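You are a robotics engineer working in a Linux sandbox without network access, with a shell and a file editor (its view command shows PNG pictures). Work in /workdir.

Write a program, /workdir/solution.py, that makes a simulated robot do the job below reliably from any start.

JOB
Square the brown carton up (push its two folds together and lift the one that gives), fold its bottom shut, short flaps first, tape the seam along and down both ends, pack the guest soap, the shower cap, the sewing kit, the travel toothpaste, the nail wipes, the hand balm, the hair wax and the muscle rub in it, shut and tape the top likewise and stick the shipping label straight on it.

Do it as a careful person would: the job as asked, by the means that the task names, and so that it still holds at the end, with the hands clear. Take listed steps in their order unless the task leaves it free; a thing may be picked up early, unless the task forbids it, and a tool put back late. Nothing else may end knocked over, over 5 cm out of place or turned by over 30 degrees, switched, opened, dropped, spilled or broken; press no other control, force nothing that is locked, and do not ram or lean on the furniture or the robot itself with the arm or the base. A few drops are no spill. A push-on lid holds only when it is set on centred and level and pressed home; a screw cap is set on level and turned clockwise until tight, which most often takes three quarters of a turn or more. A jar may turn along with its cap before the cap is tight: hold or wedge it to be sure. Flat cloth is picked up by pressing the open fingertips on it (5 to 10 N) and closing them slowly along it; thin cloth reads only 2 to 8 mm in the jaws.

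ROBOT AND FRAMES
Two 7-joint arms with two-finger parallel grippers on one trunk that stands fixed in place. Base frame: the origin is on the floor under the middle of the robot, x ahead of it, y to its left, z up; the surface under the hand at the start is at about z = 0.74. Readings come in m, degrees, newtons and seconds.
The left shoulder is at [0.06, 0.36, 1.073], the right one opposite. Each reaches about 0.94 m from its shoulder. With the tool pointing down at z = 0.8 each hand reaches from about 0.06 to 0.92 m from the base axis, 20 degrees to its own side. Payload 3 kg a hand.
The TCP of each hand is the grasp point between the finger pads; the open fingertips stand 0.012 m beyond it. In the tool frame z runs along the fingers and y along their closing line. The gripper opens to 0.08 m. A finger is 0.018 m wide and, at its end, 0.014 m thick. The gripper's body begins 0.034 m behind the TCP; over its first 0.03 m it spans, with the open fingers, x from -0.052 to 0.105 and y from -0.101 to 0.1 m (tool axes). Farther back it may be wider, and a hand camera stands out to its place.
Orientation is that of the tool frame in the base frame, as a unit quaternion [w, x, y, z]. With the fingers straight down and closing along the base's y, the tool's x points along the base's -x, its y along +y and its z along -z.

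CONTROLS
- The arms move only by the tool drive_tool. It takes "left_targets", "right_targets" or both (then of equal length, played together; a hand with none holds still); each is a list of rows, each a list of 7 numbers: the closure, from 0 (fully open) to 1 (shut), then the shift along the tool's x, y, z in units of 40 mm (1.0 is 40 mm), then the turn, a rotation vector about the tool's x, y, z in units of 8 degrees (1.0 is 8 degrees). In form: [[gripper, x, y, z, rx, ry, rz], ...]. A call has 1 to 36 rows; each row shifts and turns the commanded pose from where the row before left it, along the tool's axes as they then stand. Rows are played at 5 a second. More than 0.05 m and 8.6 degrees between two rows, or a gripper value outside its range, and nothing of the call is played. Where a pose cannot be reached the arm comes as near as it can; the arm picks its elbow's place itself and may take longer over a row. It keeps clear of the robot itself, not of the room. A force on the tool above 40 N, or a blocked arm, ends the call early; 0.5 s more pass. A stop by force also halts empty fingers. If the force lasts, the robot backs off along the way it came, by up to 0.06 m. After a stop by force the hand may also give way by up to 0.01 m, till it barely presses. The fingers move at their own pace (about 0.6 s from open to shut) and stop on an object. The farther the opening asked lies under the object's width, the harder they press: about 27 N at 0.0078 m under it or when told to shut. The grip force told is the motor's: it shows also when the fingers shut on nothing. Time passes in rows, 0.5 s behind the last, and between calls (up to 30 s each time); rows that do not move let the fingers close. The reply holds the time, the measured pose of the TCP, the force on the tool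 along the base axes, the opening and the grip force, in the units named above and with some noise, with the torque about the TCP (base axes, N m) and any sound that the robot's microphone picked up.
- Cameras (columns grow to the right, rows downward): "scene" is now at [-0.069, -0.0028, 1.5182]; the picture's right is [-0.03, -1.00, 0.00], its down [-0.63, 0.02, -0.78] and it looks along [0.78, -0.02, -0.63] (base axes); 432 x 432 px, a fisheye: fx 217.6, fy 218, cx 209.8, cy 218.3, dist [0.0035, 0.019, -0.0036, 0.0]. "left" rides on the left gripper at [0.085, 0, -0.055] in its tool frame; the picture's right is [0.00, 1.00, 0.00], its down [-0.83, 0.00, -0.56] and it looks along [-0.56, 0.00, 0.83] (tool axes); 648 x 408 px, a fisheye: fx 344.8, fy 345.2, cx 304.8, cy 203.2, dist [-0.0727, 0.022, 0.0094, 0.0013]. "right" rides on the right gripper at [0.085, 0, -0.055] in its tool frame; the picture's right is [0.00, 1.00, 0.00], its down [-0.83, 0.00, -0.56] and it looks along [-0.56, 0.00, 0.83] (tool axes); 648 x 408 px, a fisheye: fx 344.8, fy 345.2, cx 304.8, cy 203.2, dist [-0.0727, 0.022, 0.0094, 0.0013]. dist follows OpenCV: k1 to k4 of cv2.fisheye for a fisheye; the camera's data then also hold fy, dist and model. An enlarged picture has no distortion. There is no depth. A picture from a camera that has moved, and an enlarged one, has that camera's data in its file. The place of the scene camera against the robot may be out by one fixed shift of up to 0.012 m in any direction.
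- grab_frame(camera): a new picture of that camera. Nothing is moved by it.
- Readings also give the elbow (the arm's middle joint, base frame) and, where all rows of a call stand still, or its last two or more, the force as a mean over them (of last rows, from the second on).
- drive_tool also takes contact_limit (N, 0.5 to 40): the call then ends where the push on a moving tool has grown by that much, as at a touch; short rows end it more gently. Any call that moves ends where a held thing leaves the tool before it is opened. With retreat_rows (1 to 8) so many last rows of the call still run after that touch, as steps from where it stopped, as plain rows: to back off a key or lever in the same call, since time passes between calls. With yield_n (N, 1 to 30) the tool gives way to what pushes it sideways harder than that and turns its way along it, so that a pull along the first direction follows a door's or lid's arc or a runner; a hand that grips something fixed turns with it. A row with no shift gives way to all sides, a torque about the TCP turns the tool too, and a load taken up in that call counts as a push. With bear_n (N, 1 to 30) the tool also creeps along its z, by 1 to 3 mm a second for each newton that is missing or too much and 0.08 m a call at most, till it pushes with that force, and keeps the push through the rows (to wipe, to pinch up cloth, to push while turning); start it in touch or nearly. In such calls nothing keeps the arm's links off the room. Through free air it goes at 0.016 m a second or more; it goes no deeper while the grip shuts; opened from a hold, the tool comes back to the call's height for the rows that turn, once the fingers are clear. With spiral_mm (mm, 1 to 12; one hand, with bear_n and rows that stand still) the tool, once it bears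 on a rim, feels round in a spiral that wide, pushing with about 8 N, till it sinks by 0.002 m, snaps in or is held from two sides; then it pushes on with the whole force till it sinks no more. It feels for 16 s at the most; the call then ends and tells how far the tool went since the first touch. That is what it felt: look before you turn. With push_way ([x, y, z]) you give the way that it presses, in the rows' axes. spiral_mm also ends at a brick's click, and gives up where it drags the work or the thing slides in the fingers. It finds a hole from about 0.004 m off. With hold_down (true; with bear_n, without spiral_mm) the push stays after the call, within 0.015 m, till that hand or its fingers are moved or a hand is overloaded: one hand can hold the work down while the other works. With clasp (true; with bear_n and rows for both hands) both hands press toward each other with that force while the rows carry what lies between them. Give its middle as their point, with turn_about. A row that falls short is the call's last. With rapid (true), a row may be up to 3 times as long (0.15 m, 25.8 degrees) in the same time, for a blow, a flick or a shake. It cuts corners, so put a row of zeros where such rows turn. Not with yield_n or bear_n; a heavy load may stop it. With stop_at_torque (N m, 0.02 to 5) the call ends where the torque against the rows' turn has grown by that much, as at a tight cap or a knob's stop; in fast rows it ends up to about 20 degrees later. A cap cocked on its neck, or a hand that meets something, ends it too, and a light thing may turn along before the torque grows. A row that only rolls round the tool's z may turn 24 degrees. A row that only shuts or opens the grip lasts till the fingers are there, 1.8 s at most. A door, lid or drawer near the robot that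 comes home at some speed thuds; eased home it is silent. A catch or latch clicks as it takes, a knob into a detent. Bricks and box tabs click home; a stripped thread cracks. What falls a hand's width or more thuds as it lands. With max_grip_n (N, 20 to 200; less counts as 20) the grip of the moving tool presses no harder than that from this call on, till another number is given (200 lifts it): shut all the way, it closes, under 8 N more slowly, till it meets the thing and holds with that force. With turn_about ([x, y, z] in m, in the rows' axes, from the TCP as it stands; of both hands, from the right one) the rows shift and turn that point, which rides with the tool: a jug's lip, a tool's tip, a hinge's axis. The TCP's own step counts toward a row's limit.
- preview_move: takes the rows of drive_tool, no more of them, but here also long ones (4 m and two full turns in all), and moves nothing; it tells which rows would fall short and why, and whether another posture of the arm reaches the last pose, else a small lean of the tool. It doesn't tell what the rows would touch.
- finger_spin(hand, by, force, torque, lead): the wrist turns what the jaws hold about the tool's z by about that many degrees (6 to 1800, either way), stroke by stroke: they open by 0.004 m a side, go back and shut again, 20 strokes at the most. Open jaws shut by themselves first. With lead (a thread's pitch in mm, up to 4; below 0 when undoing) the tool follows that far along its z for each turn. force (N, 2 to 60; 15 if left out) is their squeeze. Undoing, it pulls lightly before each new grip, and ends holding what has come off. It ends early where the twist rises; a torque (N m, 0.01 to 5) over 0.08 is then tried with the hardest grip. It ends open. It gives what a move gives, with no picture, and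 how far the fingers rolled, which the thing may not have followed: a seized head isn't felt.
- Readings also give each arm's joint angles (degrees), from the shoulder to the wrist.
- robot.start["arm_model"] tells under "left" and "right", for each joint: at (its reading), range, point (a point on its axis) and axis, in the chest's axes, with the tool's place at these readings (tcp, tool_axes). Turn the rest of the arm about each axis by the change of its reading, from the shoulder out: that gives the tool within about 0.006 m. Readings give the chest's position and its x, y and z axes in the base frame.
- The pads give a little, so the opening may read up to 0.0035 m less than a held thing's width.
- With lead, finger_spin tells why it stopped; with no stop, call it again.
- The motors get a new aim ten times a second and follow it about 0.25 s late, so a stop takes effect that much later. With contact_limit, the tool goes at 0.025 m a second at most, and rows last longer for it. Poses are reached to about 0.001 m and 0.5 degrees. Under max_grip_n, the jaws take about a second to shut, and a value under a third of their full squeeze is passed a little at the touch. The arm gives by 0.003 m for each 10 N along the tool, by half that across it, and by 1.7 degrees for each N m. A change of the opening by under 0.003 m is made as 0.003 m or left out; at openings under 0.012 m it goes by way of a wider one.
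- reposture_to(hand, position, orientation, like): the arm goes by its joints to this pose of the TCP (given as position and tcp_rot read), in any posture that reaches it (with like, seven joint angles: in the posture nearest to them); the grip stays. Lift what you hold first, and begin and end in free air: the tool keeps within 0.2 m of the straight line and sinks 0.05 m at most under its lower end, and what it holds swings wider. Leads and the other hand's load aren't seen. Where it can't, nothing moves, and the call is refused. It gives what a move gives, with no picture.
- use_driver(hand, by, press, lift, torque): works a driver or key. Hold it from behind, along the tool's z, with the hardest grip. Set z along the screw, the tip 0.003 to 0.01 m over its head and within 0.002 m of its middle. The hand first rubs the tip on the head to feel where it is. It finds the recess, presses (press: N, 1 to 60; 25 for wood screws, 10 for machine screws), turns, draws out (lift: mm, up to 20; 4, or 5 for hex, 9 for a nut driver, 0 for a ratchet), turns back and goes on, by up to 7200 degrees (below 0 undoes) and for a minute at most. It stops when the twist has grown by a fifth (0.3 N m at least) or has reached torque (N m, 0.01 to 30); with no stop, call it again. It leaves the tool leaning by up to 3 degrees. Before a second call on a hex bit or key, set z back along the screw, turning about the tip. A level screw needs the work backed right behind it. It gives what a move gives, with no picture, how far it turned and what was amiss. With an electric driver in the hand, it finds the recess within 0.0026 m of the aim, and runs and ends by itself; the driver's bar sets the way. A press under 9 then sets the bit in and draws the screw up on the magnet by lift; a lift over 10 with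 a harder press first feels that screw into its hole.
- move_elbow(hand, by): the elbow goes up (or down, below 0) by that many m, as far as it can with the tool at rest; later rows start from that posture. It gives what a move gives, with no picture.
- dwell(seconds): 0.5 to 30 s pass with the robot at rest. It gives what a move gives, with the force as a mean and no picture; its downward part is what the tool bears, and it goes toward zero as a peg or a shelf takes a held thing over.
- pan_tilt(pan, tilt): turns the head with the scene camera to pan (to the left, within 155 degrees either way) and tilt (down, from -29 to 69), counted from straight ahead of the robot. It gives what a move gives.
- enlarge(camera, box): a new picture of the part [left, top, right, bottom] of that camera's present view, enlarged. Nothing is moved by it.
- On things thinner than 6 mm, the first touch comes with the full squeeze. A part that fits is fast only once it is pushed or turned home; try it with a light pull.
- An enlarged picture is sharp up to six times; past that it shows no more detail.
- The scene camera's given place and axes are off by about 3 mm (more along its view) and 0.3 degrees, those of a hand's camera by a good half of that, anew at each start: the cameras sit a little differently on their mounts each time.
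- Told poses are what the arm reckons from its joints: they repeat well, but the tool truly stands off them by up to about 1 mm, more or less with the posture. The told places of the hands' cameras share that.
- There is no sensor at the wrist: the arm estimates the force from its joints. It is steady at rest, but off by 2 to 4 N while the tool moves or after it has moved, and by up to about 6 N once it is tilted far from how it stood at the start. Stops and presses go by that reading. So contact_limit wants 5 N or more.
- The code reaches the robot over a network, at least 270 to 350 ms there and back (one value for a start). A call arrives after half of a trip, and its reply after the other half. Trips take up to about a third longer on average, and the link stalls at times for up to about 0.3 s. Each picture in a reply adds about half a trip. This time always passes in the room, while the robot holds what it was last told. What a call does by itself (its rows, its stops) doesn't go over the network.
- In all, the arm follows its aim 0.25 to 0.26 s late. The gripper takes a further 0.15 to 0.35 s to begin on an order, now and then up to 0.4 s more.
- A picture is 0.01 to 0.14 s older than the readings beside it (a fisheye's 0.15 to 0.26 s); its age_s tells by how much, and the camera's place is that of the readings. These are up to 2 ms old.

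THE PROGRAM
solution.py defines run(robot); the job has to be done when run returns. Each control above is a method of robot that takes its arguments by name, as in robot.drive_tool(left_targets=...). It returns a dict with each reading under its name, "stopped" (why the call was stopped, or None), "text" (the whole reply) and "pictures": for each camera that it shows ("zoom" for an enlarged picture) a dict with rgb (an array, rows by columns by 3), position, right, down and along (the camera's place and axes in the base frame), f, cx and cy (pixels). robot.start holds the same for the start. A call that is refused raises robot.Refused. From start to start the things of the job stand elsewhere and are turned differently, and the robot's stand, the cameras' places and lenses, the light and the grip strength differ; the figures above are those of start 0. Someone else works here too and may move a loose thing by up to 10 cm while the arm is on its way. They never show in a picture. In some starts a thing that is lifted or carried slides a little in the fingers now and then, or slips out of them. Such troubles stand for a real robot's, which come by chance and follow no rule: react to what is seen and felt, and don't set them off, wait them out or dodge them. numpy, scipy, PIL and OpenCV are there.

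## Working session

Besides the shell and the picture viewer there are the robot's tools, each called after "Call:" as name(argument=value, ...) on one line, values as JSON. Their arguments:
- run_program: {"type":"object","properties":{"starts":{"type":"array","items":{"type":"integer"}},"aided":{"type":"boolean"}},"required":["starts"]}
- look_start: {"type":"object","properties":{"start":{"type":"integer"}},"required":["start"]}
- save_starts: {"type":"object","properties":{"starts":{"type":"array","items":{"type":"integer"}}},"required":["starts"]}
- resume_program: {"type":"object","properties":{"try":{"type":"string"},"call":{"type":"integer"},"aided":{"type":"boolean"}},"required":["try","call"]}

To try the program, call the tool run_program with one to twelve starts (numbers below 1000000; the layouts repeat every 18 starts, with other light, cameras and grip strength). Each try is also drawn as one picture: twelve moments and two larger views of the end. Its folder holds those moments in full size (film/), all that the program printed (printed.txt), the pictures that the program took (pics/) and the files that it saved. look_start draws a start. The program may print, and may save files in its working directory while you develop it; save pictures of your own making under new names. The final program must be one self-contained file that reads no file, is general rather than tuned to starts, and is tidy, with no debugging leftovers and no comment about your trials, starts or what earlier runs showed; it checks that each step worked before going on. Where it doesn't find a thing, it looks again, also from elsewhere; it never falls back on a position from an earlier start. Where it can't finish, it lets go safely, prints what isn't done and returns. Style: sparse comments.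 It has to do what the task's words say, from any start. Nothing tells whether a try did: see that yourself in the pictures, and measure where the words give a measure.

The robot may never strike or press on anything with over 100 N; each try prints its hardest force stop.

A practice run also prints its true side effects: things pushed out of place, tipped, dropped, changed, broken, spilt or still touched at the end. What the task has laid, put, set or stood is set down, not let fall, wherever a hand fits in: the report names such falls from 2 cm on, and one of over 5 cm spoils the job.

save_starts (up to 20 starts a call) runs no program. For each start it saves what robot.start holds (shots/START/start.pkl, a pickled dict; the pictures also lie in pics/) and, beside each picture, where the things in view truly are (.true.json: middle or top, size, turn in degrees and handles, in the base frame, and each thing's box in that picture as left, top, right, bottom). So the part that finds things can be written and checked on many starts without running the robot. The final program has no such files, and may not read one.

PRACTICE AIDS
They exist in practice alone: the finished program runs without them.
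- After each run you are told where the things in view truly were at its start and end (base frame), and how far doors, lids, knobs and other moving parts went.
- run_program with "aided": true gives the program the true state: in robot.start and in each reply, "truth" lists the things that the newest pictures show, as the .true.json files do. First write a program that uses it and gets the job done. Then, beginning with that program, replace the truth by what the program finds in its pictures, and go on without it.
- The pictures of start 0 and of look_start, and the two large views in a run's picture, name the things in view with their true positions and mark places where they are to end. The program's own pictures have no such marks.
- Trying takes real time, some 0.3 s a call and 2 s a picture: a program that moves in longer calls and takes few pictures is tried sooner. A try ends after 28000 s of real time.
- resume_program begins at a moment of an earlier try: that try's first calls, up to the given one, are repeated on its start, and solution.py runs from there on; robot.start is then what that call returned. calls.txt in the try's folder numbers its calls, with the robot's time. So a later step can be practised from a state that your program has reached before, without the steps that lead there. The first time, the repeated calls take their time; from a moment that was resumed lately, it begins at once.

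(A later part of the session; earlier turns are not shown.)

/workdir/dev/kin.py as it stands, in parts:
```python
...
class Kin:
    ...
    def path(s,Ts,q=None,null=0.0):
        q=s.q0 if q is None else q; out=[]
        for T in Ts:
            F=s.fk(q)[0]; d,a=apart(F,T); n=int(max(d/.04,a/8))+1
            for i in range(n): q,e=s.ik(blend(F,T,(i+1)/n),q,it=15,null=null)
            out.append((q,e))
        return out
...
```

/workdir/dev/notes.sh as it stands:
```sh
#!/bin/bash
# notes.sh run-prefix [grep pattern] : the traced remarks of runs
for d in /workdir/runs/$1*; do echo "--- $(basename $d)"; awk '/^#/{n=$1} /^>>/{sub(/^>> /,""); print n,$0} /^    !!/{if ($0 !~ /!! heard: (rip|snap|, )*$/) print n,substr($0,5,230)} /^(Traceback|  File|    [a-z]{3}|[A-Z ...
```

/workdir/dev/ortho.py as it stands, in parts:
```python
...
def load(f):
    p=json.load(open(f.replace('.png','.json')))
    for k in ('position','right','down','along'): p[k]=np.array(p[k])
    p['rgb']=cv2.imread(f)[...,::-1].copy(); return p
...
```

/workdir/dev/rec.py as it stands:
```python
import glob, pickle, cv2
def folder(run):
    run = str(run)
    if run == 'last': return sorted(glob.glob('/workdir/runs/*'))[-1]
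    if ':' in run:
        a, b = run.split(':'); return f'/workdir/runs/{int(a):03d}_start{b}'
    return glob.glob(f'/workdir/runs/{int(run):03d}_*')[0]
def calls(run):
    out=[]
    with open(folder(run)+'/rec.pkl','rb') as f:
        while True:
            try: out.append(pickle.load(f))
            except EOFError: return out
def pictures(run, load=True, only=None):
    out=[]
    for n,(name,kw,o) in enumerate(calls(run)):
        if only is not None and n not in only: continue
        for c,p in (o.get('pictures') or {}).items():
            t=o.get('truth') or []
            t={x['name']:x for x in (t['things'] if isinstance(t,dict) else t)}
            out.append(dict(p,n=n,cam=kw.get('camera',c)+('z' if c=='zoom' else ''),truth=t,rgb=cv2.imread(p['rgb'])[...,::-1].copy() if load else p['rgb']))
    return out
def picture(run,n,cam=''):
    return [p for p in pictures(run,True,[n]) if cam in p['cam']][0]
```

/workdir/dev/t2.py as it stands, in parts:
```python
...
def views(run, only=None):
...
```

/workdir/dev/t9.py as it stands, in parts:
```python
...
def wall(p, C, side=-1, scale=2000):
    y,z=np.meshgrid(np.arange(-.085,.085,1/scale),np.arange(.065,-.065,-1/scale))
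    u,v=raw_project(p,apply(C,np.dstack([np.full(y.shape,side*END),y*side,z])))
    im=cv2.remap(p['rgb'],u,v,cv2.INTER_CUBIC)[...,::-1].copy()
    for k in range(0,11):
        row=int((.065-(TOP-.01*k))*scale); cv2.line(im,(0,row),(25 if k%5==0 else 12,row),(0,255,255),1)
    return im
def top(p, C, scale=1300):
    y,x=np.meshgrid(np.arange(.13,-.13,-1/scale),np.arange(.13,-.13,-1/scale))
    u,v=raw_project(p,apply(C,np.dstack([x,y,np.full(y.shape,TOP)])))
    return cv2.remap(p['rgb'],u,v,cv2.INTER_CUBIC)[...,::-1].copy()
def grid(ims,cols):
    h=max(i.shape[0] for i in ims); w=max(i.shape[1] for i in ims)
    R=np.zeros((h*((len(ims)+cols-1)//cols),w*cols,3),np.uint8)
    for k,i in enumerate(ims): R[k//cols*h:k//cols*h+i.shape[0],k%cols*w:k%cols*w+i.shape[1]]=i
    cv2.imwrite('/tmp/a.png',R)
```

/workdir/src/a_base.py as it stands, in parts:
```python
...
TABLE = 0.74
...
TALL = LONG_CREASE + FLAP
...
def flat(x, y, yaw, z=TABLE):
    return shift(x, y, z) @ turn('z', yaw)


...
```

View /workdir/runs/067_start40/film.png

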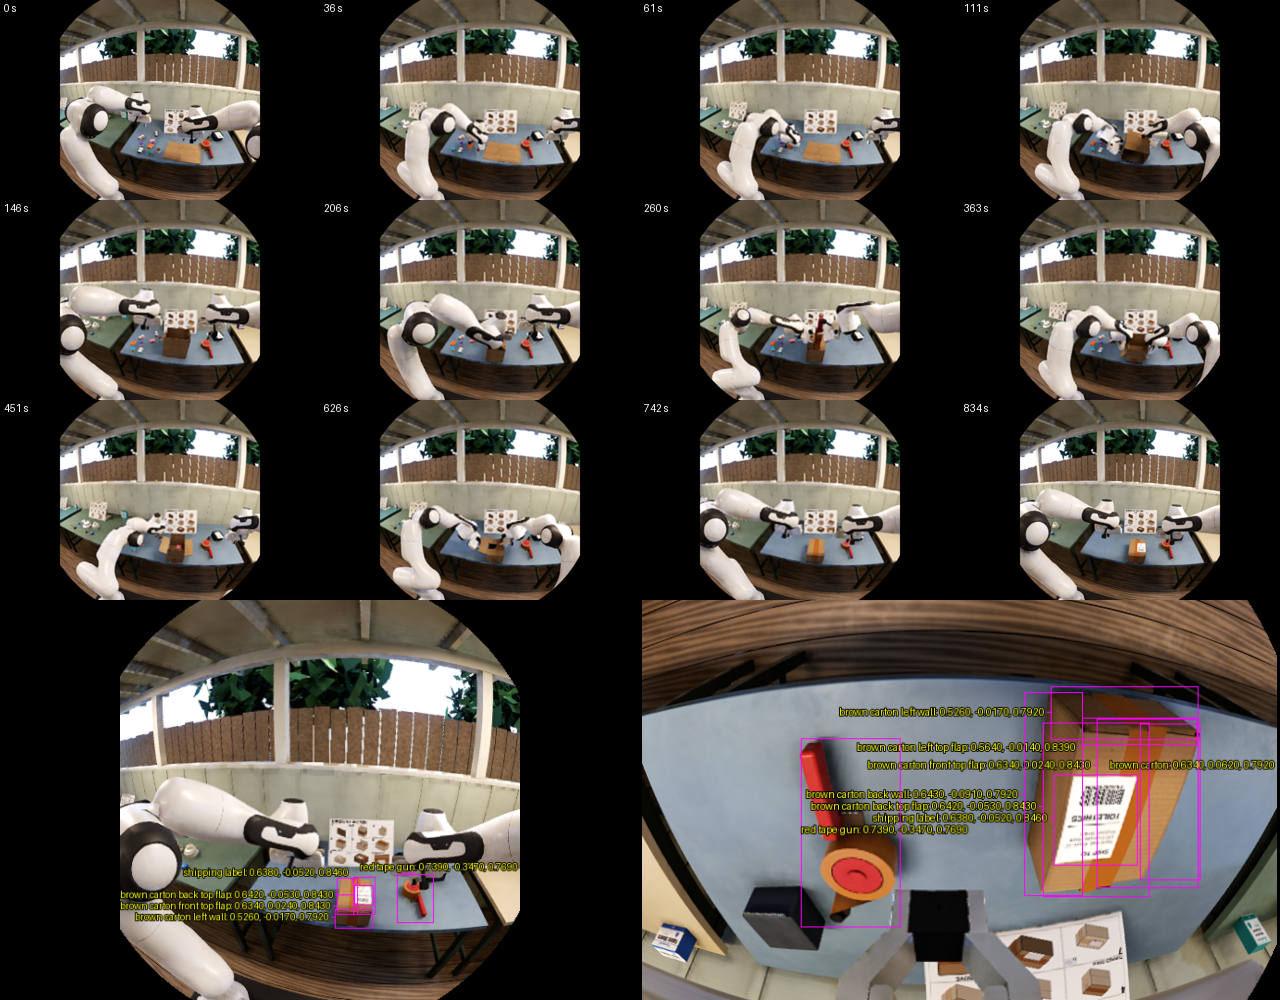

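```bash
cd /workdir; cat dev/log.sh; dev/log.sh 67:37 pFw 168 198 | cut -c1-200; cat dev/t9.py
```

```text
#!/bin/bash
# log.sh run[:start] [fields, default pF] [from] [to]
python3 - "$1" "${2:-pF}" "${3:-0}" "${4:-99999}" <<'P'
import sys,re
sys.path.insert(0,'/workdir/dev')
from rec import folder
keep=sys.argv[2]; n=0; out=[]
for l in open(folder(sys.argv[1])+'/log.txt'):
    l=l.rstrip()
    if l.startswith('#'):
        n=int(l[1:].split()[0])
    if not int(sys.argv[3])<=n<=int(sys.argv[4]): continue
    if l.startswith('#'):
        hands=[h[0] for h in ('left','right') if h+'_targets' in l] or ['l','r']
        if 'b' in keep: hands=['l','r']
        if keep!='-' and 'enlarge' not in l and 'grab' not in l: out.append(re.sub(r'drive_tool |_targets|eft|ight| t=\S+','',l))
    elif l.startswith('    !!'): out.append(f'  #{n}'+l[3:260])
    elif l.startswith('    '):
        if l[4] in hands and keep!='-':
            f=re.findall(r'(\w)=(\[[^\]]*\]|\S+)',l); out[-1]+=' |'+l[4]+' '+' '.join(k+v.replace(', ',' ') for k,v in f if k in keep)
    else: out.append(f'  #{n} '+l.replace("'",''))
print('\n'.join(out))
P
#168 r=4 |r p[0.7517 -0.4844 0.7681] F[1.3 -1.7 -0.4] w0.0275
#169 r=10 |r p[0.6562 -0.4819 1.0134] F[0.4 -3.8 -5.0] w0.0272
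  #169 >> gun none
#170 r=20 |r p[0.8111 0.0029 1.1546] F[-0.1 -1.5 -1.9] w0.0272
#171 r=7 |r p[0.8114 0.0019 1.0483] F[-2.4 -1.3 -1.4] w0.0272
#172 r=8 |r p[0.786 0.0014 1.0496] F[6.3 -0.6 -0.6] w0.0266
#173 r=2 |r p[0.7847 0.0013 1.0497] F[6.0 -0.9 -2.2] w0.0266
#174 r=4 |r p[0.7843 0.0009 1.0607] F[5.2 -0.9 -2.2] w0.0267
  #174 !! heard: rip
#175 r=20 |r p[0.7705 0.002 1.121] F[-1.1 -0.7 -0.3] w0.0272
  #175 !! heard: rip, rip
#176 r=4 |r p[0.7707 0.0015 1.1174] F[-1.5 -0.6 11.1] w0.0272
  #176 !! heard: rip
#177 r=2 |r p[0.7705 0.0015 1.1174] F[-1.6 -0.5 9.6] w0.0272
#178 r=5 |r p[0.7451 0.0009 1.1177] F[1.6 0.3 8.0] w0.0272
  #178 !! heard: rip
#179 l=13 |l p[0.6396 0.0649 0.9433] F[-0.6 -0.8 1.9] w0.05
#180 l=3 |l p[0.6403 0.0638 0.9337] F[-3.1 -1.1 15.4] w0.0503
#181 r=28 |r p[0.5297 0.0009 1.1193] F[1.3 -0.4 7.2] w0.0272
  #181 !! heard: rip, rip, rip, rip, rip
#182 r=36 |r p[0.364 0.001 1.0269] F[-1.1 -1.2 -2.2] w0.0272
#183 r=4 |r p[0.3736 0.0013 1.0269] F[-8.3 -0.6 -1.8] w0.0276
#184 r=2 |r p[0.377 0.001 1.0265] F[-7.5 -1.2 -2.2] w0.0283
#185 r=2 |r p[0.3808 0.0009 1.0269] F[-7.8 -0.6 -1.8] w0.0291
#186 r=2 |r p[0.3838 0.0014 1.0272] F[-8.7 -0.3 -2.2] w0.0298
#187 r=2 |r p[0.3866 0.0014 1.0271] F[-8.6 -0.6 -2.0] w0.0304
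#188 r=2 |r p[0.3882 0.0009 1.0267] F[-8.2 -0.4 -2.2] w0.0307
#189 r=6 |r p[0.3895 0.0012 1.0053] F[-7.4 -0.5 2.0] w0.031
#190 r=6 |r p[0.3897 0.0016 0.988] F[-8.0 1.2 -0.5] w0.031
#191 r=14 |r p[0.4251 0.0014 1.0298] F[-3.8 -0.3 -2.7] w0.0285
  #191 !! heard: snap
#192 r=4 |r p[0.431 0.0024 1.0308] F[-11.5 -1.6 1.1] w0.0291
#193 r=2 |r p[0.4039 0.0019 1.0341] F[-0.9 -1.3 -2.9] w0.0273
#194 r=20 |r p[0.6549 -0.4823 1.0145] F[-1.3 -1.9 -6.2] w0.0269
#195 r=7 |r p[0.7503 -0.4856 0.8002] F[-1.6 -2.6 -3.5] w0.0269
#196 r=7 |r p[0.7508 -0.485 0.7705] F[0.7 -0.7 -4.4] w0.0269
#197 r=4 |r p[0.7509 -0.4851 0.7701] F[-0.3 -1.9 0.5] w0.0549
#198 r=9 |r p[0.7508 -0.4845 0.9202] F[-0.4 -2.2 -1.4] w0.0549
  #198 >> TROUBLE in tape the tape does not lie in one piece
  #198 >> == let_go t=433.4
exec(open('/workdir/dev/t2.py').read())
def raw_project(p, pts):
    d=(pts-np.array(p['position']))@np.array([p['right'],p['down'],p['along']]).T
    r=np.hypot(d[...,0],d[...,1])+1e-9; a=np.arctan2(r,d[...,2])
    if 'dist' in p and p.get('dist') is not None: s=a*np.polyval([*p['dist'][::-1],1],a**2)/r
    else: s=1/d[...,2]
    return np.float32(p['cx']+p['f']*d[...,0]*s), np.float32(p['cy']+p.get('fy',p['f'])*d[...,1]*s)
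def wall(p, C, side=-1, scale=2000):
    y,z=np.meshgrid(np.arange(-.085,.085,1/scale),np.arange(.065,-.065,-1/scale))
    u,v=raw_project(p,apply(C,np.dstack([np.full(y.shape,side*END),y*side,z])))
    im=cv2.remap(p['rgb'],u,v,cv2.INTER_CUBIC)[...,::-1].copy()
    for k in range(0,11):
        row=int((.065-(TOP-.01*k))*scale); cv2.line(im,(0,row),(25 if k%5==0 else 12,row),(0,255,255),1)
    return im
def top(p, C, scale=1300):
    y,x=np.meshgrid(np.arange(.13,-.13,-1/scale),np.arange(.13,-.13,-1/scale))
    u,v=raw_project(p,apply(C,np.dstack([x,y,np.full(y.shape,TOP)])))
    return cv2.remap(p['rgb'],u,v,cv2.INTER_CUBIC)[...,::-1].copy()
def grid(ims,cols):
    h=max(i.shape[0] for i in ims); w=max(i.shape[1] for i in ims)
    R=np.zeros((h*((len(ims)+cols-1)//cols),w*cols,3),np.uint8)
    for k,i in enumerate(ims): R[k//cols*h:k//cols*h+i.shape[0],k%cols*w:k%cols*w+i.shape[1]]=i
    cv2.imwrite('/tmp/a.png',R)
```

```bash
cd /workdir; dev/notes.sh 067_start37 'carton' | grep '^#' | cut -c1-150; grep -n 'grab_frame' runs/067_start37/log.txt | awk '{print $1}' | cut -d: -f2 | tr '\n' ' '; for r in 214-250 266-303; do dev/log.sh 67:37 pFw ${r%-*} ${r#*-} | sed -n '9,200p' | cut -c1-100; done
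```

```text
#131 carton [0.664  0.0018] 90.4 (50.0 3.8 0.4) z=0.879 [-1. 17.  1.  0.] true {l: 0, r: 0, f: 0}
#139 carton [0.6645 0.0037] 90.4 (50.5 7.2 0.4) z=0.879 [85. 85. -2.  0.] true {f: 0, l: 88, r: 88}
#150 carton [0.641  0.0027] 0.1 (-0.5 2.2 0.1) z=0.866 [85. 85.  0.  1.] true {b: 0, f: 0, r: 88}
#158 carton [0.64   0.0035] 0.1 (-0.5 1.0 0.1) z=0.866 [76. 76. 43. 43.] true {b: 42, f: 43, r: 89}
#210 carton [0.642 0.005] -0.4 (0.0 2.0 -0.4) z=0.866 [90. 90. 90. 89.] true {f: 90, b: 90, r: 90}
#262 carton [0.6448 0.0045] 0.6 (-0.2 1.5 -0.4) z=0.866 [90. 90. 87. 89.] true {f: 90, b: 90, r: 90}
#315 carton [0.6463 0.005 ] 1.1 (0.3 2.0 -0.9) z=0.866 [90. 90. 88. 90.] true {f: 90, b: 90, r: 90}
#2 #3 #5 #6 #9 #20 #31 #42 #53 #64 #75 #90 #91 #94 #101 #120 #121 #130 #131 #138 #139 #149 #150 #157 #158 #164 #202 #203 #205 #206 #209 #210 #216 #254 #255 #257 #258 #261 #262 #268 #307 #308 #310 #311 #314 #315 #321   #221 >> gun none
#222 r=21 |r p[0.8132 0.0027 1.1532] F[-1.1 0.5 -2.2] w0.0272
#223 r=7 |r p[0.8132 0.0012 1.0482] F[-3.4 -1.7 -1.4] w0.0272
#224 r=8 |r p[0.7873 0.0016 1.0493] F[5.4 -1.9 -0.5] w0.0267
#225 r=2 |r p[0.785 0.0013 1.0494] F[7.3 -2.0 -1.0] w0.0267
#226 r=2 |r p[0.7842 0.0015 1.0498] F[6.8 -0.9 -2.0] w0.0267
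#227 r=4 |r p[0.7843 0.0012 1.0609] F[4.5 -2.7 -2.9] w0.0268
  #227 !! heard: rip
#228 r=21 |r p[0.7708 0.0022 1.1203] F[0.9 -1.5 -3.2] w0.0272
  #228 !! heard: rip, rip, rip
#229 r=4 |r p[0.7709 0.0016 1.1158] F[2.1 -1.3 6.8] w0.0272
#230 r=5 |r p[0.7456 0.0015 1.1159] F[4.3 -0.3 9.0] w0.0274
  #230 !! heard: rip
#231 l=13 |l p[0.6424 0.0661 0.9441] F[-1.1 -1.3 1.6] w0.0502
#232 l=3 |l p[0.6416 0.0651 0.9337] F[-2.8 0.5 16.8] w0.0504
#233 r=28 |r p[0.5305 0.0034 1.117] F[2.0 -0.3 8.6] w0.0275
  #233 !! heard: rip, rip, rip, rip, rip
#234 r=36 |r p[0.3655 0.004 1.025] F[-1.3 0.8 -0.9] w0.0275
#235 r=4 |r p[0.3754 0.004 1.0243] F[-5.9 -0.9 -3.2] w0.0273
#236 r=2 |r p[0.379 0.0038 1.0241] F[-8.0 -0.9 -2.3] w0.0278
#237 r=2 |r p[0.3823 0.0038 1.0248] F[-9.6 0.0 -1.0] w0.0284
#238 r=2 |r p[0.3854 0.0038 1.0244] F[-8.7 -0.6 -2.5] w0.029
#239 r=2 |r p[0.388 0.0039 1.0238] F[-8.2 -0.7 -2.1] w0.0295
#240 r=2 |r p[0.3898 0.0043 1.0241] F[-6.4 -0.4 -2.8] w0.03
#241 r=6 |r p[0.3917 0.0036 1.003] F[-6.8 -0.4 0.6] w0.0304
#242 r=6 |r p[0.3915 0.0037 0.9847] F[-7.3 -0.6 -1.9] w0.0304
#243 r=14 |r p[0.426 0.0034 1.0258] F[-5.1 -0.8 -3.5] w0.0279
  #243 !! heard: snap
#244 r=4 |r p[0.4326 0.0043 1.0278] F[-10.4 0.0 0.6] w0.0287
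#245 r=2 |r p[0.4048 0.0038 1.0316] F[-1.4 -0.8 -2.8] w0.0271
#246 r=20 |r p[0.6559 -0.4829 1.0165] F[-1.4 0.0 -4.4] w0.0269
#247 r=7 |r p[0.7527 -0.4861 0.8025] F[0.6 -0.6 -5.1] w0.0269
#248 r=7 |r p[0.7533 -0.4859 0.7716] F[-0.6 -2.4 -3.6] w0.0269
#249 r=4 |r p[0.7535 -0.4856 0.772] F[-1.3 -2.8 -1.3] w0.0549
#250 r=9 |r p[0.7536 -0.4843 0.9217] F[0.6 -1.3 -1.1] w0.0549
  #250 >> TROUBLE in tape the tape does not lie in one piece
  #250 >> == let_go t=550.2
  #273 >> gun none
#274 r=20 |r p[0.8161 0.0053 1.1529] F[0.1 -0.3 -1.8] w0.0272
#275 r=7 |r p[0.8164 0.0044 1.0482] F[-0.6 0.3 -2.1] w0.0272
#276 r=8 |r p[0.7905 0.0031 1.049] F[5.0 -0.7 -0.9] w0.0267
#277 r=2 |r p[0.7885 0.0031 1.0495] F[6.3 -1.0 -1.9] w0.0267
#278 r=2 |r p[0.7877 0.0026 1.0499] F[7.1 -0.7 -1.6] w0.0267
#279 r=3 |r p[0.7875 0.0032 1.0606] F[6.0 -1.6 -2.7] w0.0268
  #279 !! heard: rip
#280 r=20 |r p[0.7738 0.0038 1.1205] F[2.4 -1.6 -2.7] w0.0271
  #280 !! heard: rip, rip
#281 r=4 |r p[0.7738 0.0039 1.1136] F[0.2 0.1 5.0] w0.0272
#282 r=2 |r p[0.7737 0.0036 1.1135] F[0.5 -0.5 9.6] w0.0272
#283 r=5 |r p[0.7484 0.0033 1.1135] F[2.3 -1.9 9.5] w0.0274
  #283 !! heard: rip
#284 l=13 |l p[0.644 0.0654 0.9441] F[0.0 -0.7 2.1] w0.0499
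#285 l=3 |l p[0.6436 0.065 0.9335] F[-1.8 -0.3 14.3] w0.0498
#286 r=28 |r p[0.5334 0.0014 1.1151] F[-0.9 -0.9 7.3] w0.0274
  #286 !! heard: rip, rip, rip, rip, rip
#287 r=36 |r p[0.3715 -0.0005 1.0242] F[-0.6 -2.2 -1.2] w0.0274
#288 r=4 |r p[0.3806 -0.0012 1.023] F[-7.6 -0.4 -1.5] w0.0273
#289 r=2 |r p[0.3832 -0.001 1.0234] F[-7.8 0.1 -1.1] w0.0276
#290 r=2 |r p[0.3858 -0.0008 1.0231] F[-9.6 1.0 -1.1] w0.0282
#291 r=2 |r p[0.3882 -0.0007 1.0241] F[-9.1 -0.2 -1.5] w0.0287
#292 r=2 |r p[0.3905 -0.0007 1.0233] F[-8.3 0.2 -1.9] w0.0291
#293 r=2 |r p[0.3924 -0.0005 1.0225] F[-8.7 0.4 -0.1] w0.0295
#294 r=6 |r p[0.3942 -0.001 1.0016] F[-6.9 1.0 -0.5] w0.0299
#295 r=6 |r p[0.3941 -0.0008 0.9845] F[-6.4 -1.7 -2.1] w0.0299
#296 r=14 |r p[0.4279 0.0001 1.0259] F[-3.0 -0.9 -3.6] w0.0274
  #296 !! heard: snap
#297 r=4 |r p[0.4355 0.0013 1.0271] F[-8.3 -1.1 -1.8] w0.0284
#298 r=2 |r p[0.4073 -0.0 1.0321] F[1.6 -1.4 -1.5] w0.0272
#299 r=20 |r p[0.6565 -0.4802 1.0157] F[-0.3 -2.6 -5.2] w0.0269
#300 r=7 |r p[0.7576 -0.484 0.8011] F[0.6 -2.4 -3.1] w0.0269
#301 r=7 |r p[0.7578 -0.4838 0.7712] F[-0.1 -2.5 -3.1] w0.0269
#302 r=4 |r p[0.7579 -0.4826 0.7713] F[-0.4 -2.8 0.4] w0.0549
#303 r=9 |r p[0.7582 -0.4827 0.9204] F[1.5 -2.7 -1.0] w0.0549
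  #303 >> TROUBLE in tape the tape does not lie in one piece
  #303 >> == let_go t=668.1
```

```bash
cd /workdir; cat > /tmp/c.py <<'E'
exec(open('/workdir/dev/t9.py').read())
ims=[]
for run,ns,C in (('67:37',(209,210),flat(.642,.003,0,TABLE+TALL)),('67:37',(314,315),flat(.646,.003,2,TABLE+TALL)),('67:40',None,None),('67:39',None,None)):
    if ns is None:
        import re
        from rec import folder
        txt=open(folder(run)+'/log.txt').read()
        i=txt.index('== turn_over'); n=int(re.findall(r'^#(\d+)',txt[:i],re.M)[-1]); m=re.findall(r'carton \[ *(\S+) +(\S+?) *\] (\S+)',txt[:i])[-1]
        ns=(n-1,n); C=flat(*map(float,m),TABLE+TALL)
    V=views(run,ns); ims.append(wall(V[0].pic,C,-1,1800)); ims.append(top(V[1].pic,C,1000))
grid(ims[::2]+ims[1::2],4)
E
python3 /tmp/c.py; for s in 39 40; do grep -m1 -A2 'right_targets' runs/067_start$s/log.txt >/dev/null; done; dev/log.sh 67:40 pFwg 106 136 | cut -c1-120;  dev/log.sh 67:39 pFwg 146 168 | cut -c1-120
```

```text
#106 r=4 |r p[0.7014 -0.3651 0.7678] F[-2.7 -0.5 -0.5] w0.0276 g35.6
#107 r=10 |r p[0.6572 -0.3624 1.0142] F[-1.8 -0.5 -4.6] w0.0269 g34.3
  #107 >> gun none
#108 r=21 |r p[0.8178 -0.0128 1.1543] F[-1.6 0.9 -4.0] w0.0269 g34.1
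#109 r=7 |r p[0.8181 -0.0125 1.0478] F[-0.8 0.4 -4.8] w0.0269 g33.7
#110 r=9 |r p[0.7911 -0.0117 1.0496] F[5.2 2.1 -5.0] w0.0264 g31.6
#111 r=2 |r p[0.7897 -0.0119 1.05] F[5.8 2.5 -5.6] w0.0264 g31.6
#112 r=4 |r p[0.7893 -0.0122 1.0612] F[4.5 -0.3 -6.4] w0.0262 g31.0
  #112 !! heard: rip
#113 r=21 |r p[0.7764 -0.0109 1.1205] F[-0.2 0.9 -4.8] w0.0264 g32.2
  #113 !! heard: rip, rip
#114 r=4 |r p[0.7763 -0.011 1.1152] F[-0.4 1.9 2.5] w0.0264 g31.8
#115 r=5 |r p[0.7507 -0.011 1.1149] F[-1.1 1.4 2.4] w0.0264 g32.3
  #115 !! heard: rip
#116 l=13 |l p[0.6479 0.0554 0.9438] F[-1.6 1.1 0.1] w0.0499 g0.1
#117 l=3 |l p[0.6488 0.0551 0.9339] F[0.6 -0.8 17.9] w0.0499 g0.1
#118 r=28 |r p[0.5351 -0.0032 1.1165] F[-0.4 0.9 2.3] w0.0266 g32.7
  #118 !! heard: rip, rip, rip, rip, rip
#119 r=36 |r p[0.3711 0.0025 1.027] F[-2.4 -0.2 -4.6] w0.0266 g33.5
#120 r=4 |r p[0.3797 0.0022 1.0263] F[-8.7 0.5 -4.7] w0.0269 g32.9
  #120 !! heard: rip
#121 r=2 |r p[0.3811 0.0019 1.0258] F[-9.6 0.6 -3.8] w0.0269 g33.2
#122 r=2 |r p[0.3816 0.0022 1.0263] F[-8.7 0.9 -4.6] w0.0269 g34.1
#123 r=6 |r p[0.3816 0.0018 1.0056] F[-8.9 2.4 -4.3] w0.0269 g34.7
  #123 !! heard: rip
#124 r=6 |r p[0.3819 0.0016 0.9869] F[-7.5 2.7 -4.5] w0.0269 g34.1
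  #124 !! heard: rip
#125 r=15 |r p[0.419 0.0008 1.0333] F[-2.3 1.1 -5.6] w0.0269 g33.6
#126 r=4 |r p[0.4269 0.0005 1.0331] F[-3.7 0.2 -5.0] w0.0269 g34.0
#127 r=3 |r p[0.4276 0.0005 1.0336] F[-6.2 -0.1 -3.6] w0.0269 g33.7
  #127 !! heard: snap
#128 r=2 |r p[0.3985 0.0003 1.0385] F[-0.6 0.8 -6.4] w0.0269 g34.4
#129 r=20 |r p[0.6542 -0.3622 1.016] F[-2.0 1.1 -5.3] w0.0269 g33.6
#130 r=7 |r p[0.6988 -0.3668 0.8013] F[-3.1 0.5 -4.8] w0.0269 g33.4
#131 r=7 |r p[0.7005 -0.3664 0.7713] F[-1.2 1.0 -4.6] w0.0269 g34.0
#132 r=4 |r p[0.7003 -0.3664 0.7715] F[-1.3 0.9 -1.7] w0.0547 g0.1
#133 r=8 |r p[0.7001 -0.3656 0.9212] F[-1.4 0.1 -2.6] w0.0547 g0.1
#134 l=3 |l p[0.6487 0.0757 0.9873] F[1.1 0.5 0.0] w0.0499 g0.1
#135 l=22 r=22 |l p[0.5156 0.2206 1.1202] F[0.9 -1.3 2.4] w0.0 g27.6 |r p[0.5153 -0.219 1.1223] F[-1.2 0.7 -1.8] w0.0 g2
#136 reposture_to hand=l position=[0.51518, 0.22018, 1.12006] like=[22.69999999999999, -15, 0, 126.4, 0, 69.6, 31.3] ori
#146 r=4 |r p[0.7725 -0.0029 1.1127] F[1.5 2.9 0.0] w0.0262 g39.9
  #146 !! heard: rip
#147 r=2 |r p[0.7721 -0.0031 1.1126] F[2.5 2.8 6.3] w0.0263 g40.4
#148 r=5 |r p[0.7467 -0.0027 1.113] F[3.0 2.9 6.0] w0.0263 g40.0
  #148 !! heard: rip
#149 l=13 |l p[0.6426 0.0624 0.9439] F[0.2 0.8 -0.2] w0.0496 g0.1
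#150 l=3 |l p[0.6434 0.0619 0.9335] F[-3.4 -0.3 13.8] w0.0496 g0.6
#151 r=28 |r p[0.5329 0.0008 1.1142] F[2.2 1.9 4.6] w0.0264 g39.7
  #151 !! heard: rip, rip, rip, rip, rip
#152 r=36 |r p[0.3699 0.005 1.0238] F[0.5 1.4 -4.5] w0.0265 g39.6
#153 r=4 |r p[0.3793 0.0047 1.0228] F[-6.6 2.7 -5.7] w0.0268 g40.2
  #153 !! heard: rip
#154 r=2 |r p[0.3813 0.0046 1.0229] F[-8.1 1.2 -5.0] w0.0269 g40.4
#155 r=2 |r p[0.3829 0.0042 1.0231] F[-7.3 1.5 -5.4] w0.0269 g39.9
#156 r=2 |r p[0.3839 0.0046 1.0226] F[-8.1 1.7 -5.8] w0.0269 g39.6
#157 r=6 |r p[0.3844 0.0034 1.0018] F[-6.3 2.1 -4.6] w0.0269 g39.5
  #157 !! heard: rip
#158 r=6 |r p[0.3843 0.0039 0.9842] F[-7.3 1.9 -4.4] w0.0269 g39.7
  #158 !! heard: rip
#159 r=14 |r p[0.4203 0.0037 1.0286] F[1.2 2.0 -5.0] w0.0269 g39.9
#160 r=4 |r p[0.4278 0.0037 1.0286] F[-0.4 1.9 -6.6] w0.0269 g40.1
#161 r=3 |r p[0.4293 0.0036 1.0285] F[-1.8 1.9 -5.5] w0.0269 g39.4
  #161 !! heard: snap
#162 r=2 |r p[0.3999 0.0033 1.0333] F[1.1 1.3 -6.3] w0.0269 g39.8
#163 r=20 |r p[0.6558 -0.3873 1.0137] F[-0.3 2.2 -5.4] w0.0267 g40.1
#164 r=6 |r p[0.6778 -0.3898 0.799] F[1.7 -0.1 -4.6] w0.0267 g40.1
#165 r=7 |r p[0.6787 -0.3895 0.7692] F[1.0 -1.0 -2.4] w0.0267 g40.1
#166 r=4 |r p[0.6785 -0.3895 0.7693] F[-0.2 -0.4 0.5] w0.0547 g0.0
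#167 r=8 |r p[0.6786 -0.3889 0.9187] F[2.2 -0.9 -1.4] w0.0547 g0.0
#168 l=3 |l p[0.6426 0.0821 0.9867] F[-2.2 0.7 0.4] w0.0496 g0.0
```

View /tmp/a.png

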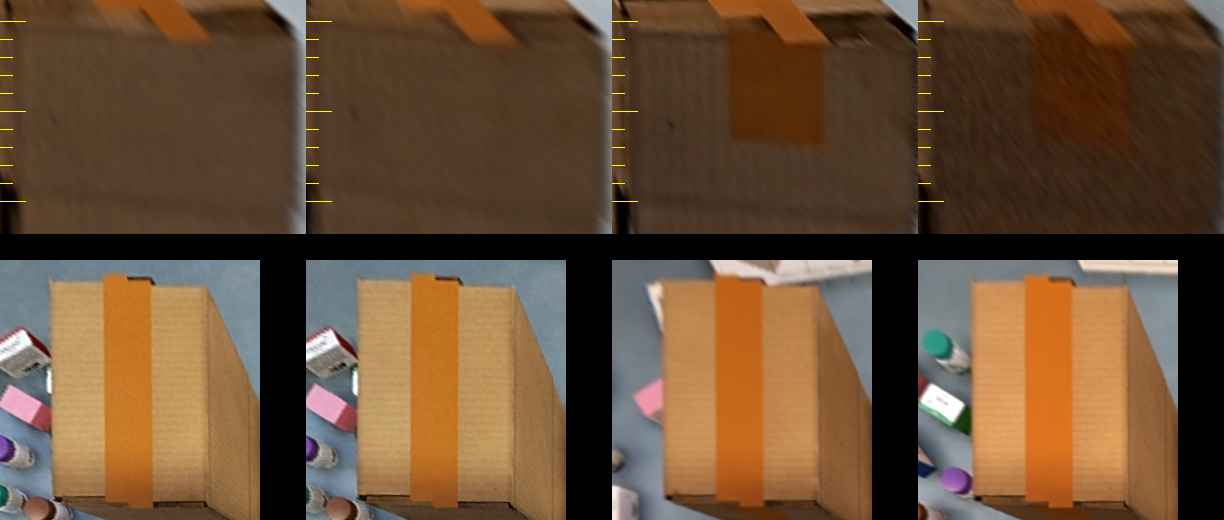

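```bash
cd /workdir; dev/log.sh 67:37 pqM 181 191 | cut -c1-160; dev/log.sh 67:39 pq 365 380 | cut -c1-160;  python3 - <<'E'
import pickle
s=pickle.load(open('/workdir/shots/0/start.pkl','rb')) if __import__('os').path.exists('/workdir/shots/0/start.pkl') else None
if s: print([j['range'] for j in s['arm_model']['right']['joints']] if isinstance(s['arm_model']['right'],dict) and 'joints' in s['arm_model']['right'] else s['arm_model']['right'])
E
cat dev/kin.py | head -60
```

```text
#181 r=28 |r p[0.5297 0.0009 1.1193] M[0.11 0.1 0.2] q[27.0 -3.4 0.4 128.6 85.8 50.7 36.0]
  #181 !! heard: rip, rip, rip, rip, rip
#182 r=36 |r p[0.364 0.001 1.0269] M[-0.17 0.47 0.2] q[32.7 -18.1 12.1 159.2 144.8 45.2 -53.2]
#183 r=4 |r p[0.3736 0.0013 1.0269] M[-0.23 1.02 0.04] q[32.2 -16.7 11.5 158.0 143.0 45.4 -51.7]
#184 r=2 |r p[0.377 0.001 1.0265] M[-0.18 0.99 0.16] q[31.9 -16.3 11.2 157.6 142.3 45.6 -51.5]
#185 r=2 |r p[0.3808 0.0009 1.0269] M[-0.2 1.1 0.16] q[31.7 -15.8 11.0 157.1 141.8 45.6 -51.2]
#186 r=2 |r p[0.3838 0.0014 1.0272] M[-0.18 1.13 0.02] q[31.5 -15.4 10.9 156.7 141.4 45.7 -51.1]
#187 r=2 |r p[0.3866 0.0014 1.0271] M[-0.21 1.29 0.16] q[31.3 -15.0 10.7 156.3 140.9 45.8 -50.9]
#188 r=2 |r p[0.3882 0.0009 1.0267] M[-0.19 1.39 0.18] q[31.1 -14.8 10.6 156.2 140.5 46.0 -50.7]
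#189 r=6 |r p[0.3895 0.0012 1.0053] M[-0.58 1.42 0.29] q[30.5 -11.2 10.7 156.2 142.1 48.6 -54.1]
#190 r=6 |r p[0.3897 0.0016 0.988] M[-0.28 1.35 0.19] q[30.0 -8.2 10.6 156.3 143.2 50.8 -56.7]
#191 r=14 |r p[0.4251 0.0014 1.0298] M[-0.09 0.75 0.11] q[30.3 -10.4 7.8 149.1 123.5 41.9 -21.8]
  #191 !! heard: snap
#365 r=28 |r p[0.532 -0.0065 1.0423] q[31.9 3.4 -5.7 130.5 92.1 51.8 25.1]
  #365 !! heard: rip, rip, rip, rip, rip
#366 r=36 |r p[0.3691 -0.0074 0.95] q[36.1 -4.3 4.3 159.9 146.7 56.5 -64.5]
#367 r=4 |r p[0.3771 -0.0079 0.9489] q[35.6 -3.4 3.9 158.6 144.7 55.7 -62.2]
  #367 !! heard: rip
#368 r=4 |r p[0.3774 -0.0073 0.9363] q[35.4 -0.9 3.9 158.3 145.2 57.4 -63.8]
  #368 !! heard: rip
#369 r=6 |r p[0.3769 -0.0072 0.9185] q[35.0 2.7 3.7 157.9 145.8 60.1 -66.0]
  #369 !! heard: rip
#370 r=15 |r p[0.414 -0.0068 0.9658] q[33.8 -3.0 2.9 151.6 130.3 47.9 -33.8]
#371 r=4 |r p[0.4218 -0.0066 0.9662] q[33.5 -2.2 2.5 150.5 129.3 47.9 -33.3]
#372 r=3 |r p[0.4228 -0.0069 0.9662] q[33.4 -2.1 2.4 150.3 128.6 48.0 -32.5]
  #372 !! heard: snap
#373 r=2 |r p[0.3935 -0.0065 0.9708] q[34.7 -6.2 4.1 154.3 132.1 46.9 -34.1]
#374 r=19 |r p[0.6558 -0.3868 0.9691] q[14.5 9.1 -16.1 133.2 11.2 13.6 -27.5]
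#375 r=5 |r p[0.6755 -0.3888 0.8015] q[-3.6 34.4 4.9 125.3 26.2 -4.9 -44.3]
#376 r=7 |r p[0.6764 -0.3888 0.771] q[-5.8 39.2 7.2 123.3 25.3 -8.1 -44.7]
#377 r=4 |r p[0.6763 -0.3887 0.7711] q[-5.8 39.2 7.1 123.4 25.3 -8.1 -44.7]
#378 r=9 |r p[0.6764 -0.3886 0.921] q[8.0 17.7 -8.7 129.3 19.0 8.7 -43.4]
#379 l=3 |l p[0.6428 0.076 0.9138] q[-46.1 66.4 72.3 113.6 -39.5 34.1 -52.8]
#380 l=19 r=19 |l p[0.5158 0.2195 1.0495] q[-97.1 23.3 118.3 133.0 -23.7 60.7 35.3] |r p[0.5155 -0.2189 1.0516] q[23.4 -10.7 -5.9 133.7 -1.6 57.1 18.7]
{'at': [12.67, 0.99, 4.3, 117.19, -0.09, 61.83, 16.98], 'range': [[-164.0, 164.0], [-99.0, 99.0], [-164.0, 164.0], [6.0, 174.0], [-164.0, 164.0], [-33.0, 179.0], [-209.0, 119.0]], 'point': [[0.06, -0.36, 0.0], [0.06, -0.36, 0.0], [0.0653, -0.3588, 0.316], [0.1442, -0.3347, 0.3145], [0.5052, -0.2244, 0.2059], [0.5052, -0.2244, 0.2059], [0.5893, -0.1987, 0.0989]], 'axis': [[0.0, 0.0, 1.0], [-0.2194, 0.9756, 0.0], [0.0168, 0.0038, 0.9999], [-0.2919, 0.9565, 0.0013], [0.8429, 0.2579, -0.4722], [-0.2926, 0.9562, -0.0001], [-0.0002, -0.0001, -1.0]], 'slides': [False, False, False, False, False, False, False], 'tcp': [0.5893, -0.1987, -0.0011], 'tool_axes': [[-1.0, -0.0007, 0.0002], [-0.0007, 1.0, -0.0001], [-0.0002, -0.0001, -1.0]]}
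import sys; sys.path.insert(0,'/workdir/dev')
from core import *
import pickle
M=pickle.load(open('/workdir/shots/0/start.pkl','rb'))['arm_model']
CH=shift(0,0,1.073)
class Kin:
    def __init__(s,h):
        m=M[h]; s.q0=np.array(m['at']); s.rng=np.array(m['range']); s.pt=np.array(m['point'])+[0,0,1.073]; s.ax=unit(np.array(m['axis']))
        s.T0=shift(np.array(m['tcp'])+[0,0,1.073]); s.T0[:3,:3]=Rotation.from_matrix(np.array(m['tool_axes']).T).as_matrix()
    def fk(s,q):
        T=np.eye(4); P=[];Ax=[]
        for i in range(7):
            P.append(apply(T,s.pt[i])); Ax.append(T[:3,:3]@s.ax[i])
            T=T@shift(s.pt[i])@turn(s.ax[i],q[i]-s.q0[i])@shift(-s.pt[i])
        return T@s.T0,np.array(P),np.array(Ax)
    def ik(s,T,q,it=60,null=0.0):
        q=np.array(q,float); mid=s.rng.mean(1); half=(s.rng[:,1]-s.rng[:,0])/2
        for _ in range(it):
            F,P,Ax=s.fk(q); e=np.r_[T[:3,3]-F[:3,3],0.3*rotvec(T@inverse(F))]
            J=np.vstack([np.cross(Ax,F[:3,3]-P).T,0.3*Ax.T]); Jp=J.T@np.linalg.inv(J@J.T+1e-4*np.eye(6))
            dq=np.degrees(Jp@e)-null*(np.eye(7)-Jp@J)@(((q-mid)/half)**5*20)
            q=np.clip(q+dq*min(1,10/(np.abs(dq).max()+1e-9)),s.rng[:,0],s.rng[:,1])
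            if np.linalg.norm(e)<1e-4 and not null: break
        return q,apart(s.fk(q)[0],T)
    def path(s,Ts,q=None,null=0.0):
        q=s.q0 if q is None else q; out=[]
        for T in Ts:
            F=s.fk(q)[0]; d,a=apart(F,T); n=int(max(d/.04,a/8))+1
            for i in range(n): q,e=s.ik(blend(F,T,(i+1)/n),q,it=15,null=null)
            out.append((q,e))
        return out
K={h:Kin(h) for h in HANDS}
```

```bash
cd /workdir; dev/log.sh 67:38 pFwg 112 153 | cut -c1-150; dev/log.sh 67:39 pFwq 384 408 | cut -c1-170
```

```text
#112 l=3 |l p[0.5507 0.0031 0.9329] F[-1.9 0.0 16.5] w0.05 g0.0
  #112 >> == tape t=242.8
#113 r=8 |r p[0.6515 -0.3705 0.9278] F[-1.3 -0.7 1.4] w0.0554 g0.0
#115 r=4 |r p[0.695 -0.3704 0.8171] F[-0.3 -1.9 1.0] w0.0554 g0.1
#116 r=2 contact_limit=12 |r p[0.6952 -0.3704 0.7676] F[-1.6 -1.9 2.1] w0.0554 g0.1
#117 r=3 |r p[0.695 -0.37 0.7671] F[-2.1 -1.5 1.1] w0.0554 g0.1
#118 r=4 |r p[0.6957 -0.3702 0.7674] F[0.1 -1.8 3.6] w0.0277 g20.8
#119 r=10 |r p[0.6957 -0.37 0.8632] F[-0.6 -0.1 1.0] w0.0 g15.3
  #119 !! stopped in row 4 (right hand): the held thing left the tool; the commanded pose is now the measured one
#120 r=4 |r p[0.6953 -0.3699 0.8634] F[-0.9 -0.1 0.8] w0.0546 g0.1
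#121 r=4 |r p[0.6549 -0.3684 0.9276] F[-0.3 -1.7 3.1] w0.0546 g0.0
#123 r=4 |r p[0.6867 -0.3773 0.8168] F[-0.7 -1.5 2.2] w0.0546 g0.0
#124 r=2 contact_limit=12 |r p[0.6874 -0.3774 0.7674] F[-0.5 -0.2 2.6] w0.0546 g0.0
#125 r=3 |r p[0.687 -0.3776 0.7674] F[-2.1 -0.9 0.3] w0.0546 g0.0
#126 r=4 |r p[0.6876 -0.3776 0.7669] F[-1.0 -0.1 1.4] w0.0277 g20.9
#127 r=9 |r p[0.6566 -0.3795 1.0126] F[-1.1 -0.9 -2.8] w0.0273 g21.0
  #127 >> gun none
#128 r=21 |r p[0.8143 -0.0081 1.1544] F[-1.4 1.9 -3.2] w0.0273 g21.3
#129 r=7 |r p[0.8145 -0.0074 1.0473] F[-2.0 1.5 -3.0] w0.0273 g20.9
#130 r=9 |r p[0.7875 -0.0067 1.0485] F[2.4 2.4 -2.1] w0.0267 g20.6
#131 r=3 |r p[0.7838 -0.0066 1.0489] F[3.1 1.3 -3.1] w0.0266 g21.2
#132 r=2 |r p[0.7818 -0.0061 1.049] F[4.9 1.2 -3.1] w0.0266 g20.6
#133 r=3 |r p[0.7815 -0.007 1.0604] F[3.9 1.5 -3.9] w0.0267 g20.7
  #133 !! heard: rip
#134 r=21 |r p[0.7682 -0.0052 1.1203] F[-2.1 2.1 -1.8] w0.0269 g20.6
  #134 !! heard: rip, rip
#135 r=4 |r p[0.7682 -0.0054 1.1151] F[-1.0 2.6 5.8] w0.0272 g21.0
#136 r=5 |r p[0.7417 -0.0042 1.1145] F[-0.3 -0.1 4.5] w0.0273 g21.7
  #136 !! heard: rip
#137 l=13 |l p[0.6456 0.0604 0.9532] F[-0.7 -1.4 -0.7] w0.0499 g0.0
#138 l=3 |l p[0.6458 0.0603 0.9364] F[-1.4 -2.3 0.3] w0.0499 g0.0
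#139 r=28 |r p[0.5282 0.0034 1.1161] F[-1.3 2.3 5.0] w0.0274 g21.1
  #139 !! heard: rip, rip, rip, rip, rip
#140 r=36 |r p[0.3659 0.01 1.0207] F[-2.4 1.7 -1.5] w0.0274 g21.1
#141 r=4 |r p[0.3765 0.0099 1.0208] F[-2.2 0.0 -1.6] w0.0274 g21.8
#142 r=3 |r p[0.3827 0.0098 1.0212] F[-2.2 0.9 -4.3] w0.0274 g21.0
#143 r=3 |r p[0.3884 0.0094 1.0211] F[-2.4 1.1 -2.2] w0.0274 g21.2
#144 r=3 |r p[0.395 0.009 1.0211] F[-2.3 1.5 -2.6] w0.0274 g21.0
#145 r=3 |r p[0.4008 0.0091 1.021] F[-2.2 0.8 -2.4] w0.0274 g20.9
#146 r=3 |r p[0.4072 0.009 1.0216] F[-1.1 0.7 -2.5] w0.0274 g20.4
#147 r=2 |r p[0.3775 0.0085 1.0262] F[-2.6 1.5 -2.4] w0.0274 g20.7
#148 r=18 |r p[0.6564 -0.3798 1.0133] F[-0.5 -1.2 -2.5] w0.0273 g21.2
  #148 !! heard: snap
#149 r=6 |r p[0.6873 -0.3787 0.799] F[0.0 -2.0 -1.5] w0.0273 g21.1
#150 r=7 |r p[0.6872 -0.3784 0.771] F[1.0 -1.1 3.4] w0.0273 g21.4
#151 r=4 |r p[0.6866 -0.3783 0.771] F[-0.8 0.2 2.0] w0.0553 g0.0
#152 r=8 |r p[0.6869 -0.3781 0.9202] F[-1.1 -1.5 1.9] w0.0553 g0.1
  #152 >> TROUBLE in tape the tape gun does not meet the carton
  #152 >> == let_go t=339.4
#153 l=1 r=1 |l p[0.6462 0.0604 0.9461] F[-1.1 -1.6 -1.1] w0.0499 g0.2 |r p[0.687 -0.3781 0.9293] F[-1.4 -1.3 0.4] w0.0553 g0.1
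#384 l=14 r=14 |l p[0.5501 0.3498 1.0] F[-2.2 -0.3 1.3] w0.0 q[23.8 -5.0 -22.4 135.2 -2.6 49.4 3.1] |r p[0.7439 -0.504 0.956] F[1.0 2.7 -1.0] w0.0499 q[2.5 27.9 -16.3 102
#386 r=14 |r p[0.6003 -0.4 1.0211] F[2.4 0.2 0.1] w0.0499 q[22.4 2.4 -26.9 123.7 1.5 54.2 64.8]
#387 r=13 |r p[0.7065 -0.505 0.9251] F[0.5 0.2 -0.5] w0.0499 q[8.4 25.2 -20.2 114.6 138.8 19.8 -49.0]
#388 r=5 |r p[0.7149 -0.505 0.8499] F[-0.3 0.4 -2.1] w0.0499 q[8.7 35.4 -21.4 111.3 146.3 26.3 -53.9]
#389 r=6 |r p[0.7484 -0.5048 0.8275] F[-0.3 0.5 -0.2] w0.0499 q[7.9 42.5 -20.4 102.9 146.0 25.0 -51.2]
#390 r=4 |r p[0.7508 -0.5052 0.8323] F[-0.5 2.1 0.8] w0.0004 q[8.0 42.2 -20.6 102.9 146.4 25.4 -51.5]
  #390 !! stopped in row 2 (right hand): the force on the tool passed its limit at 40 N (the readings are from after the stop); the commanded pose is now the measured one
  #390 >> TROUBLE in stick_label stopped in row 2 (right hand): the force on the tool passed its limit at 40 N (the readings are from after the stop); the commanded pose 
  #390 >> == let_go t=885.4
#391 l=1 r=1 |l p[0.5498 0.3494 1.0103] F[-1.0 -0.8 0.4] w0.0 q[23.7 -5.9 -22.2 134.6 -3.0 50.9 3.4] |r p[0.7507 -0.5051 0.8416] F[0.0 0.7 -2.4] w0.0004 q[8.0 41.1 -20.4 
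#392 l=6 r=6 |l p[0.5501 0.3494 1.0102] F[-0.9 -0.5 0.6] w0.0 q[23.7 -5.9 -22.2 134.6 -3.0 50.9 3.4] |r p[0.751 -0.5052 0.9986] F[1.3 -0.2 -2.2] w0.0004 q[5.9 23.7 -15.3 
  #392 >> == look_again t=888.6
#393 l=19 r=19 |l p[0.6603 0.3293 1.1098] F[-1.9 0.4 2.5] w0.08 q[20.9 16.7 -21.2 89.8 5.9 86.4 -1.0] |r p[0.6607 -0.18 1.1093] F[1.8 0.5 -1.1] w0.08 q[32.3 22.2 -20.9 82
#396 l=8 r=8 |l p[0.6601 0.0806 1.1113] F[0.0 0.9 -0.2] w0.08 q[31.7 28.6 -11.6 71.2 9.9 91.8 20.4] |r p[0.6604 -0.4809 1.1094] F[3.8 1.4 -1.7] w0.08 q[15.4 20.8 -31.7 86
  #398 >> goods
#399 l=8 r=8 |l p[0.5156 0.2202 1.0501] F[-0.7 -0.7 -0.1] w0.0 q[31.4 -11.0 -13.9 133.9 -2.9 56.9 19.2] |r p[0.5159 -0.2206 1.0493] F[1.3 0.5 -2.1] w0.0004 q[33.0 -11.0 -
#400 reposture_to hand=r position=[0.51527, -0.22018, 1.04979] like=[17.5, -15, 0, 133.9, 0, 56.8, 20.2] orientation=[-0.0002999985370126029, 0.0008999956110379375, 0.999
  #402 >> carton [ 0.644  -0.0015] 2.1 (0.0 0.0 1.1) z=0.792 [90. 90. 90. 87.] true {f: 90, b: 90, l: 90}
  #402 >> == stick_label t=903.7
#403 l=14 r=14 |l p[0.5501 0.3498 1.0004] F[-0.2 -1.6 -0.5] w0.0 q[23.9 -4.9 -22.6 135.1 -2.3 49.6 2.7] |r p[0.7448 -0.5051 0.9548] F[1.7 1.4 -1.8] w0.0504 q[-5.9 27.3 -7
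#405 r=14 |r p[0.6003 -0.3996 1.0199] F[3.0 1.1 -0.2] w0.0504 q[11.5 2.4 -15.8 123.6 0.8 54.3 65.4]
#406 r=15 |r p[0.8219 -0.5208 0.9247] F[1.5 -0.8 -2.9] w0.0504 q[-9.9 52.3 14.9 81.3 74.3 -32.9 25.7]
#407 r=5 |r p[0.8256 -0.5235 0.8737] F[0.5 -0.3 -0.6] w0.0504 q[-3.3 57.1 4.5 81.4 68.0 -28.9 39.4]
  #407 !! stopped in row 5 (right hand): the force on the tool passed its limit at 40 N (the readings are from after the stop); the commanded pose is now the measured one
  #407 >> TROUBLE in stick_label stopped in row 5 (right hand): the force on the tool passed its limit at 40 N (the readings are from after the stop); the commanded pose 
  #407 >> == let_go t=919.7
#408 l=1 r=1 |l p[0.5501 0.3497 1.0103] F[-0.1 -1.0 -0.9] w0.0 q[23.8 -5.8 -22.4 134.5 -2.7 51.1 3.0] |r p[0.8252 -0.5242 0.8826] F[2.9 -1.8 -1.5] w0.0504 q[-1.7 55.7 2.2
```

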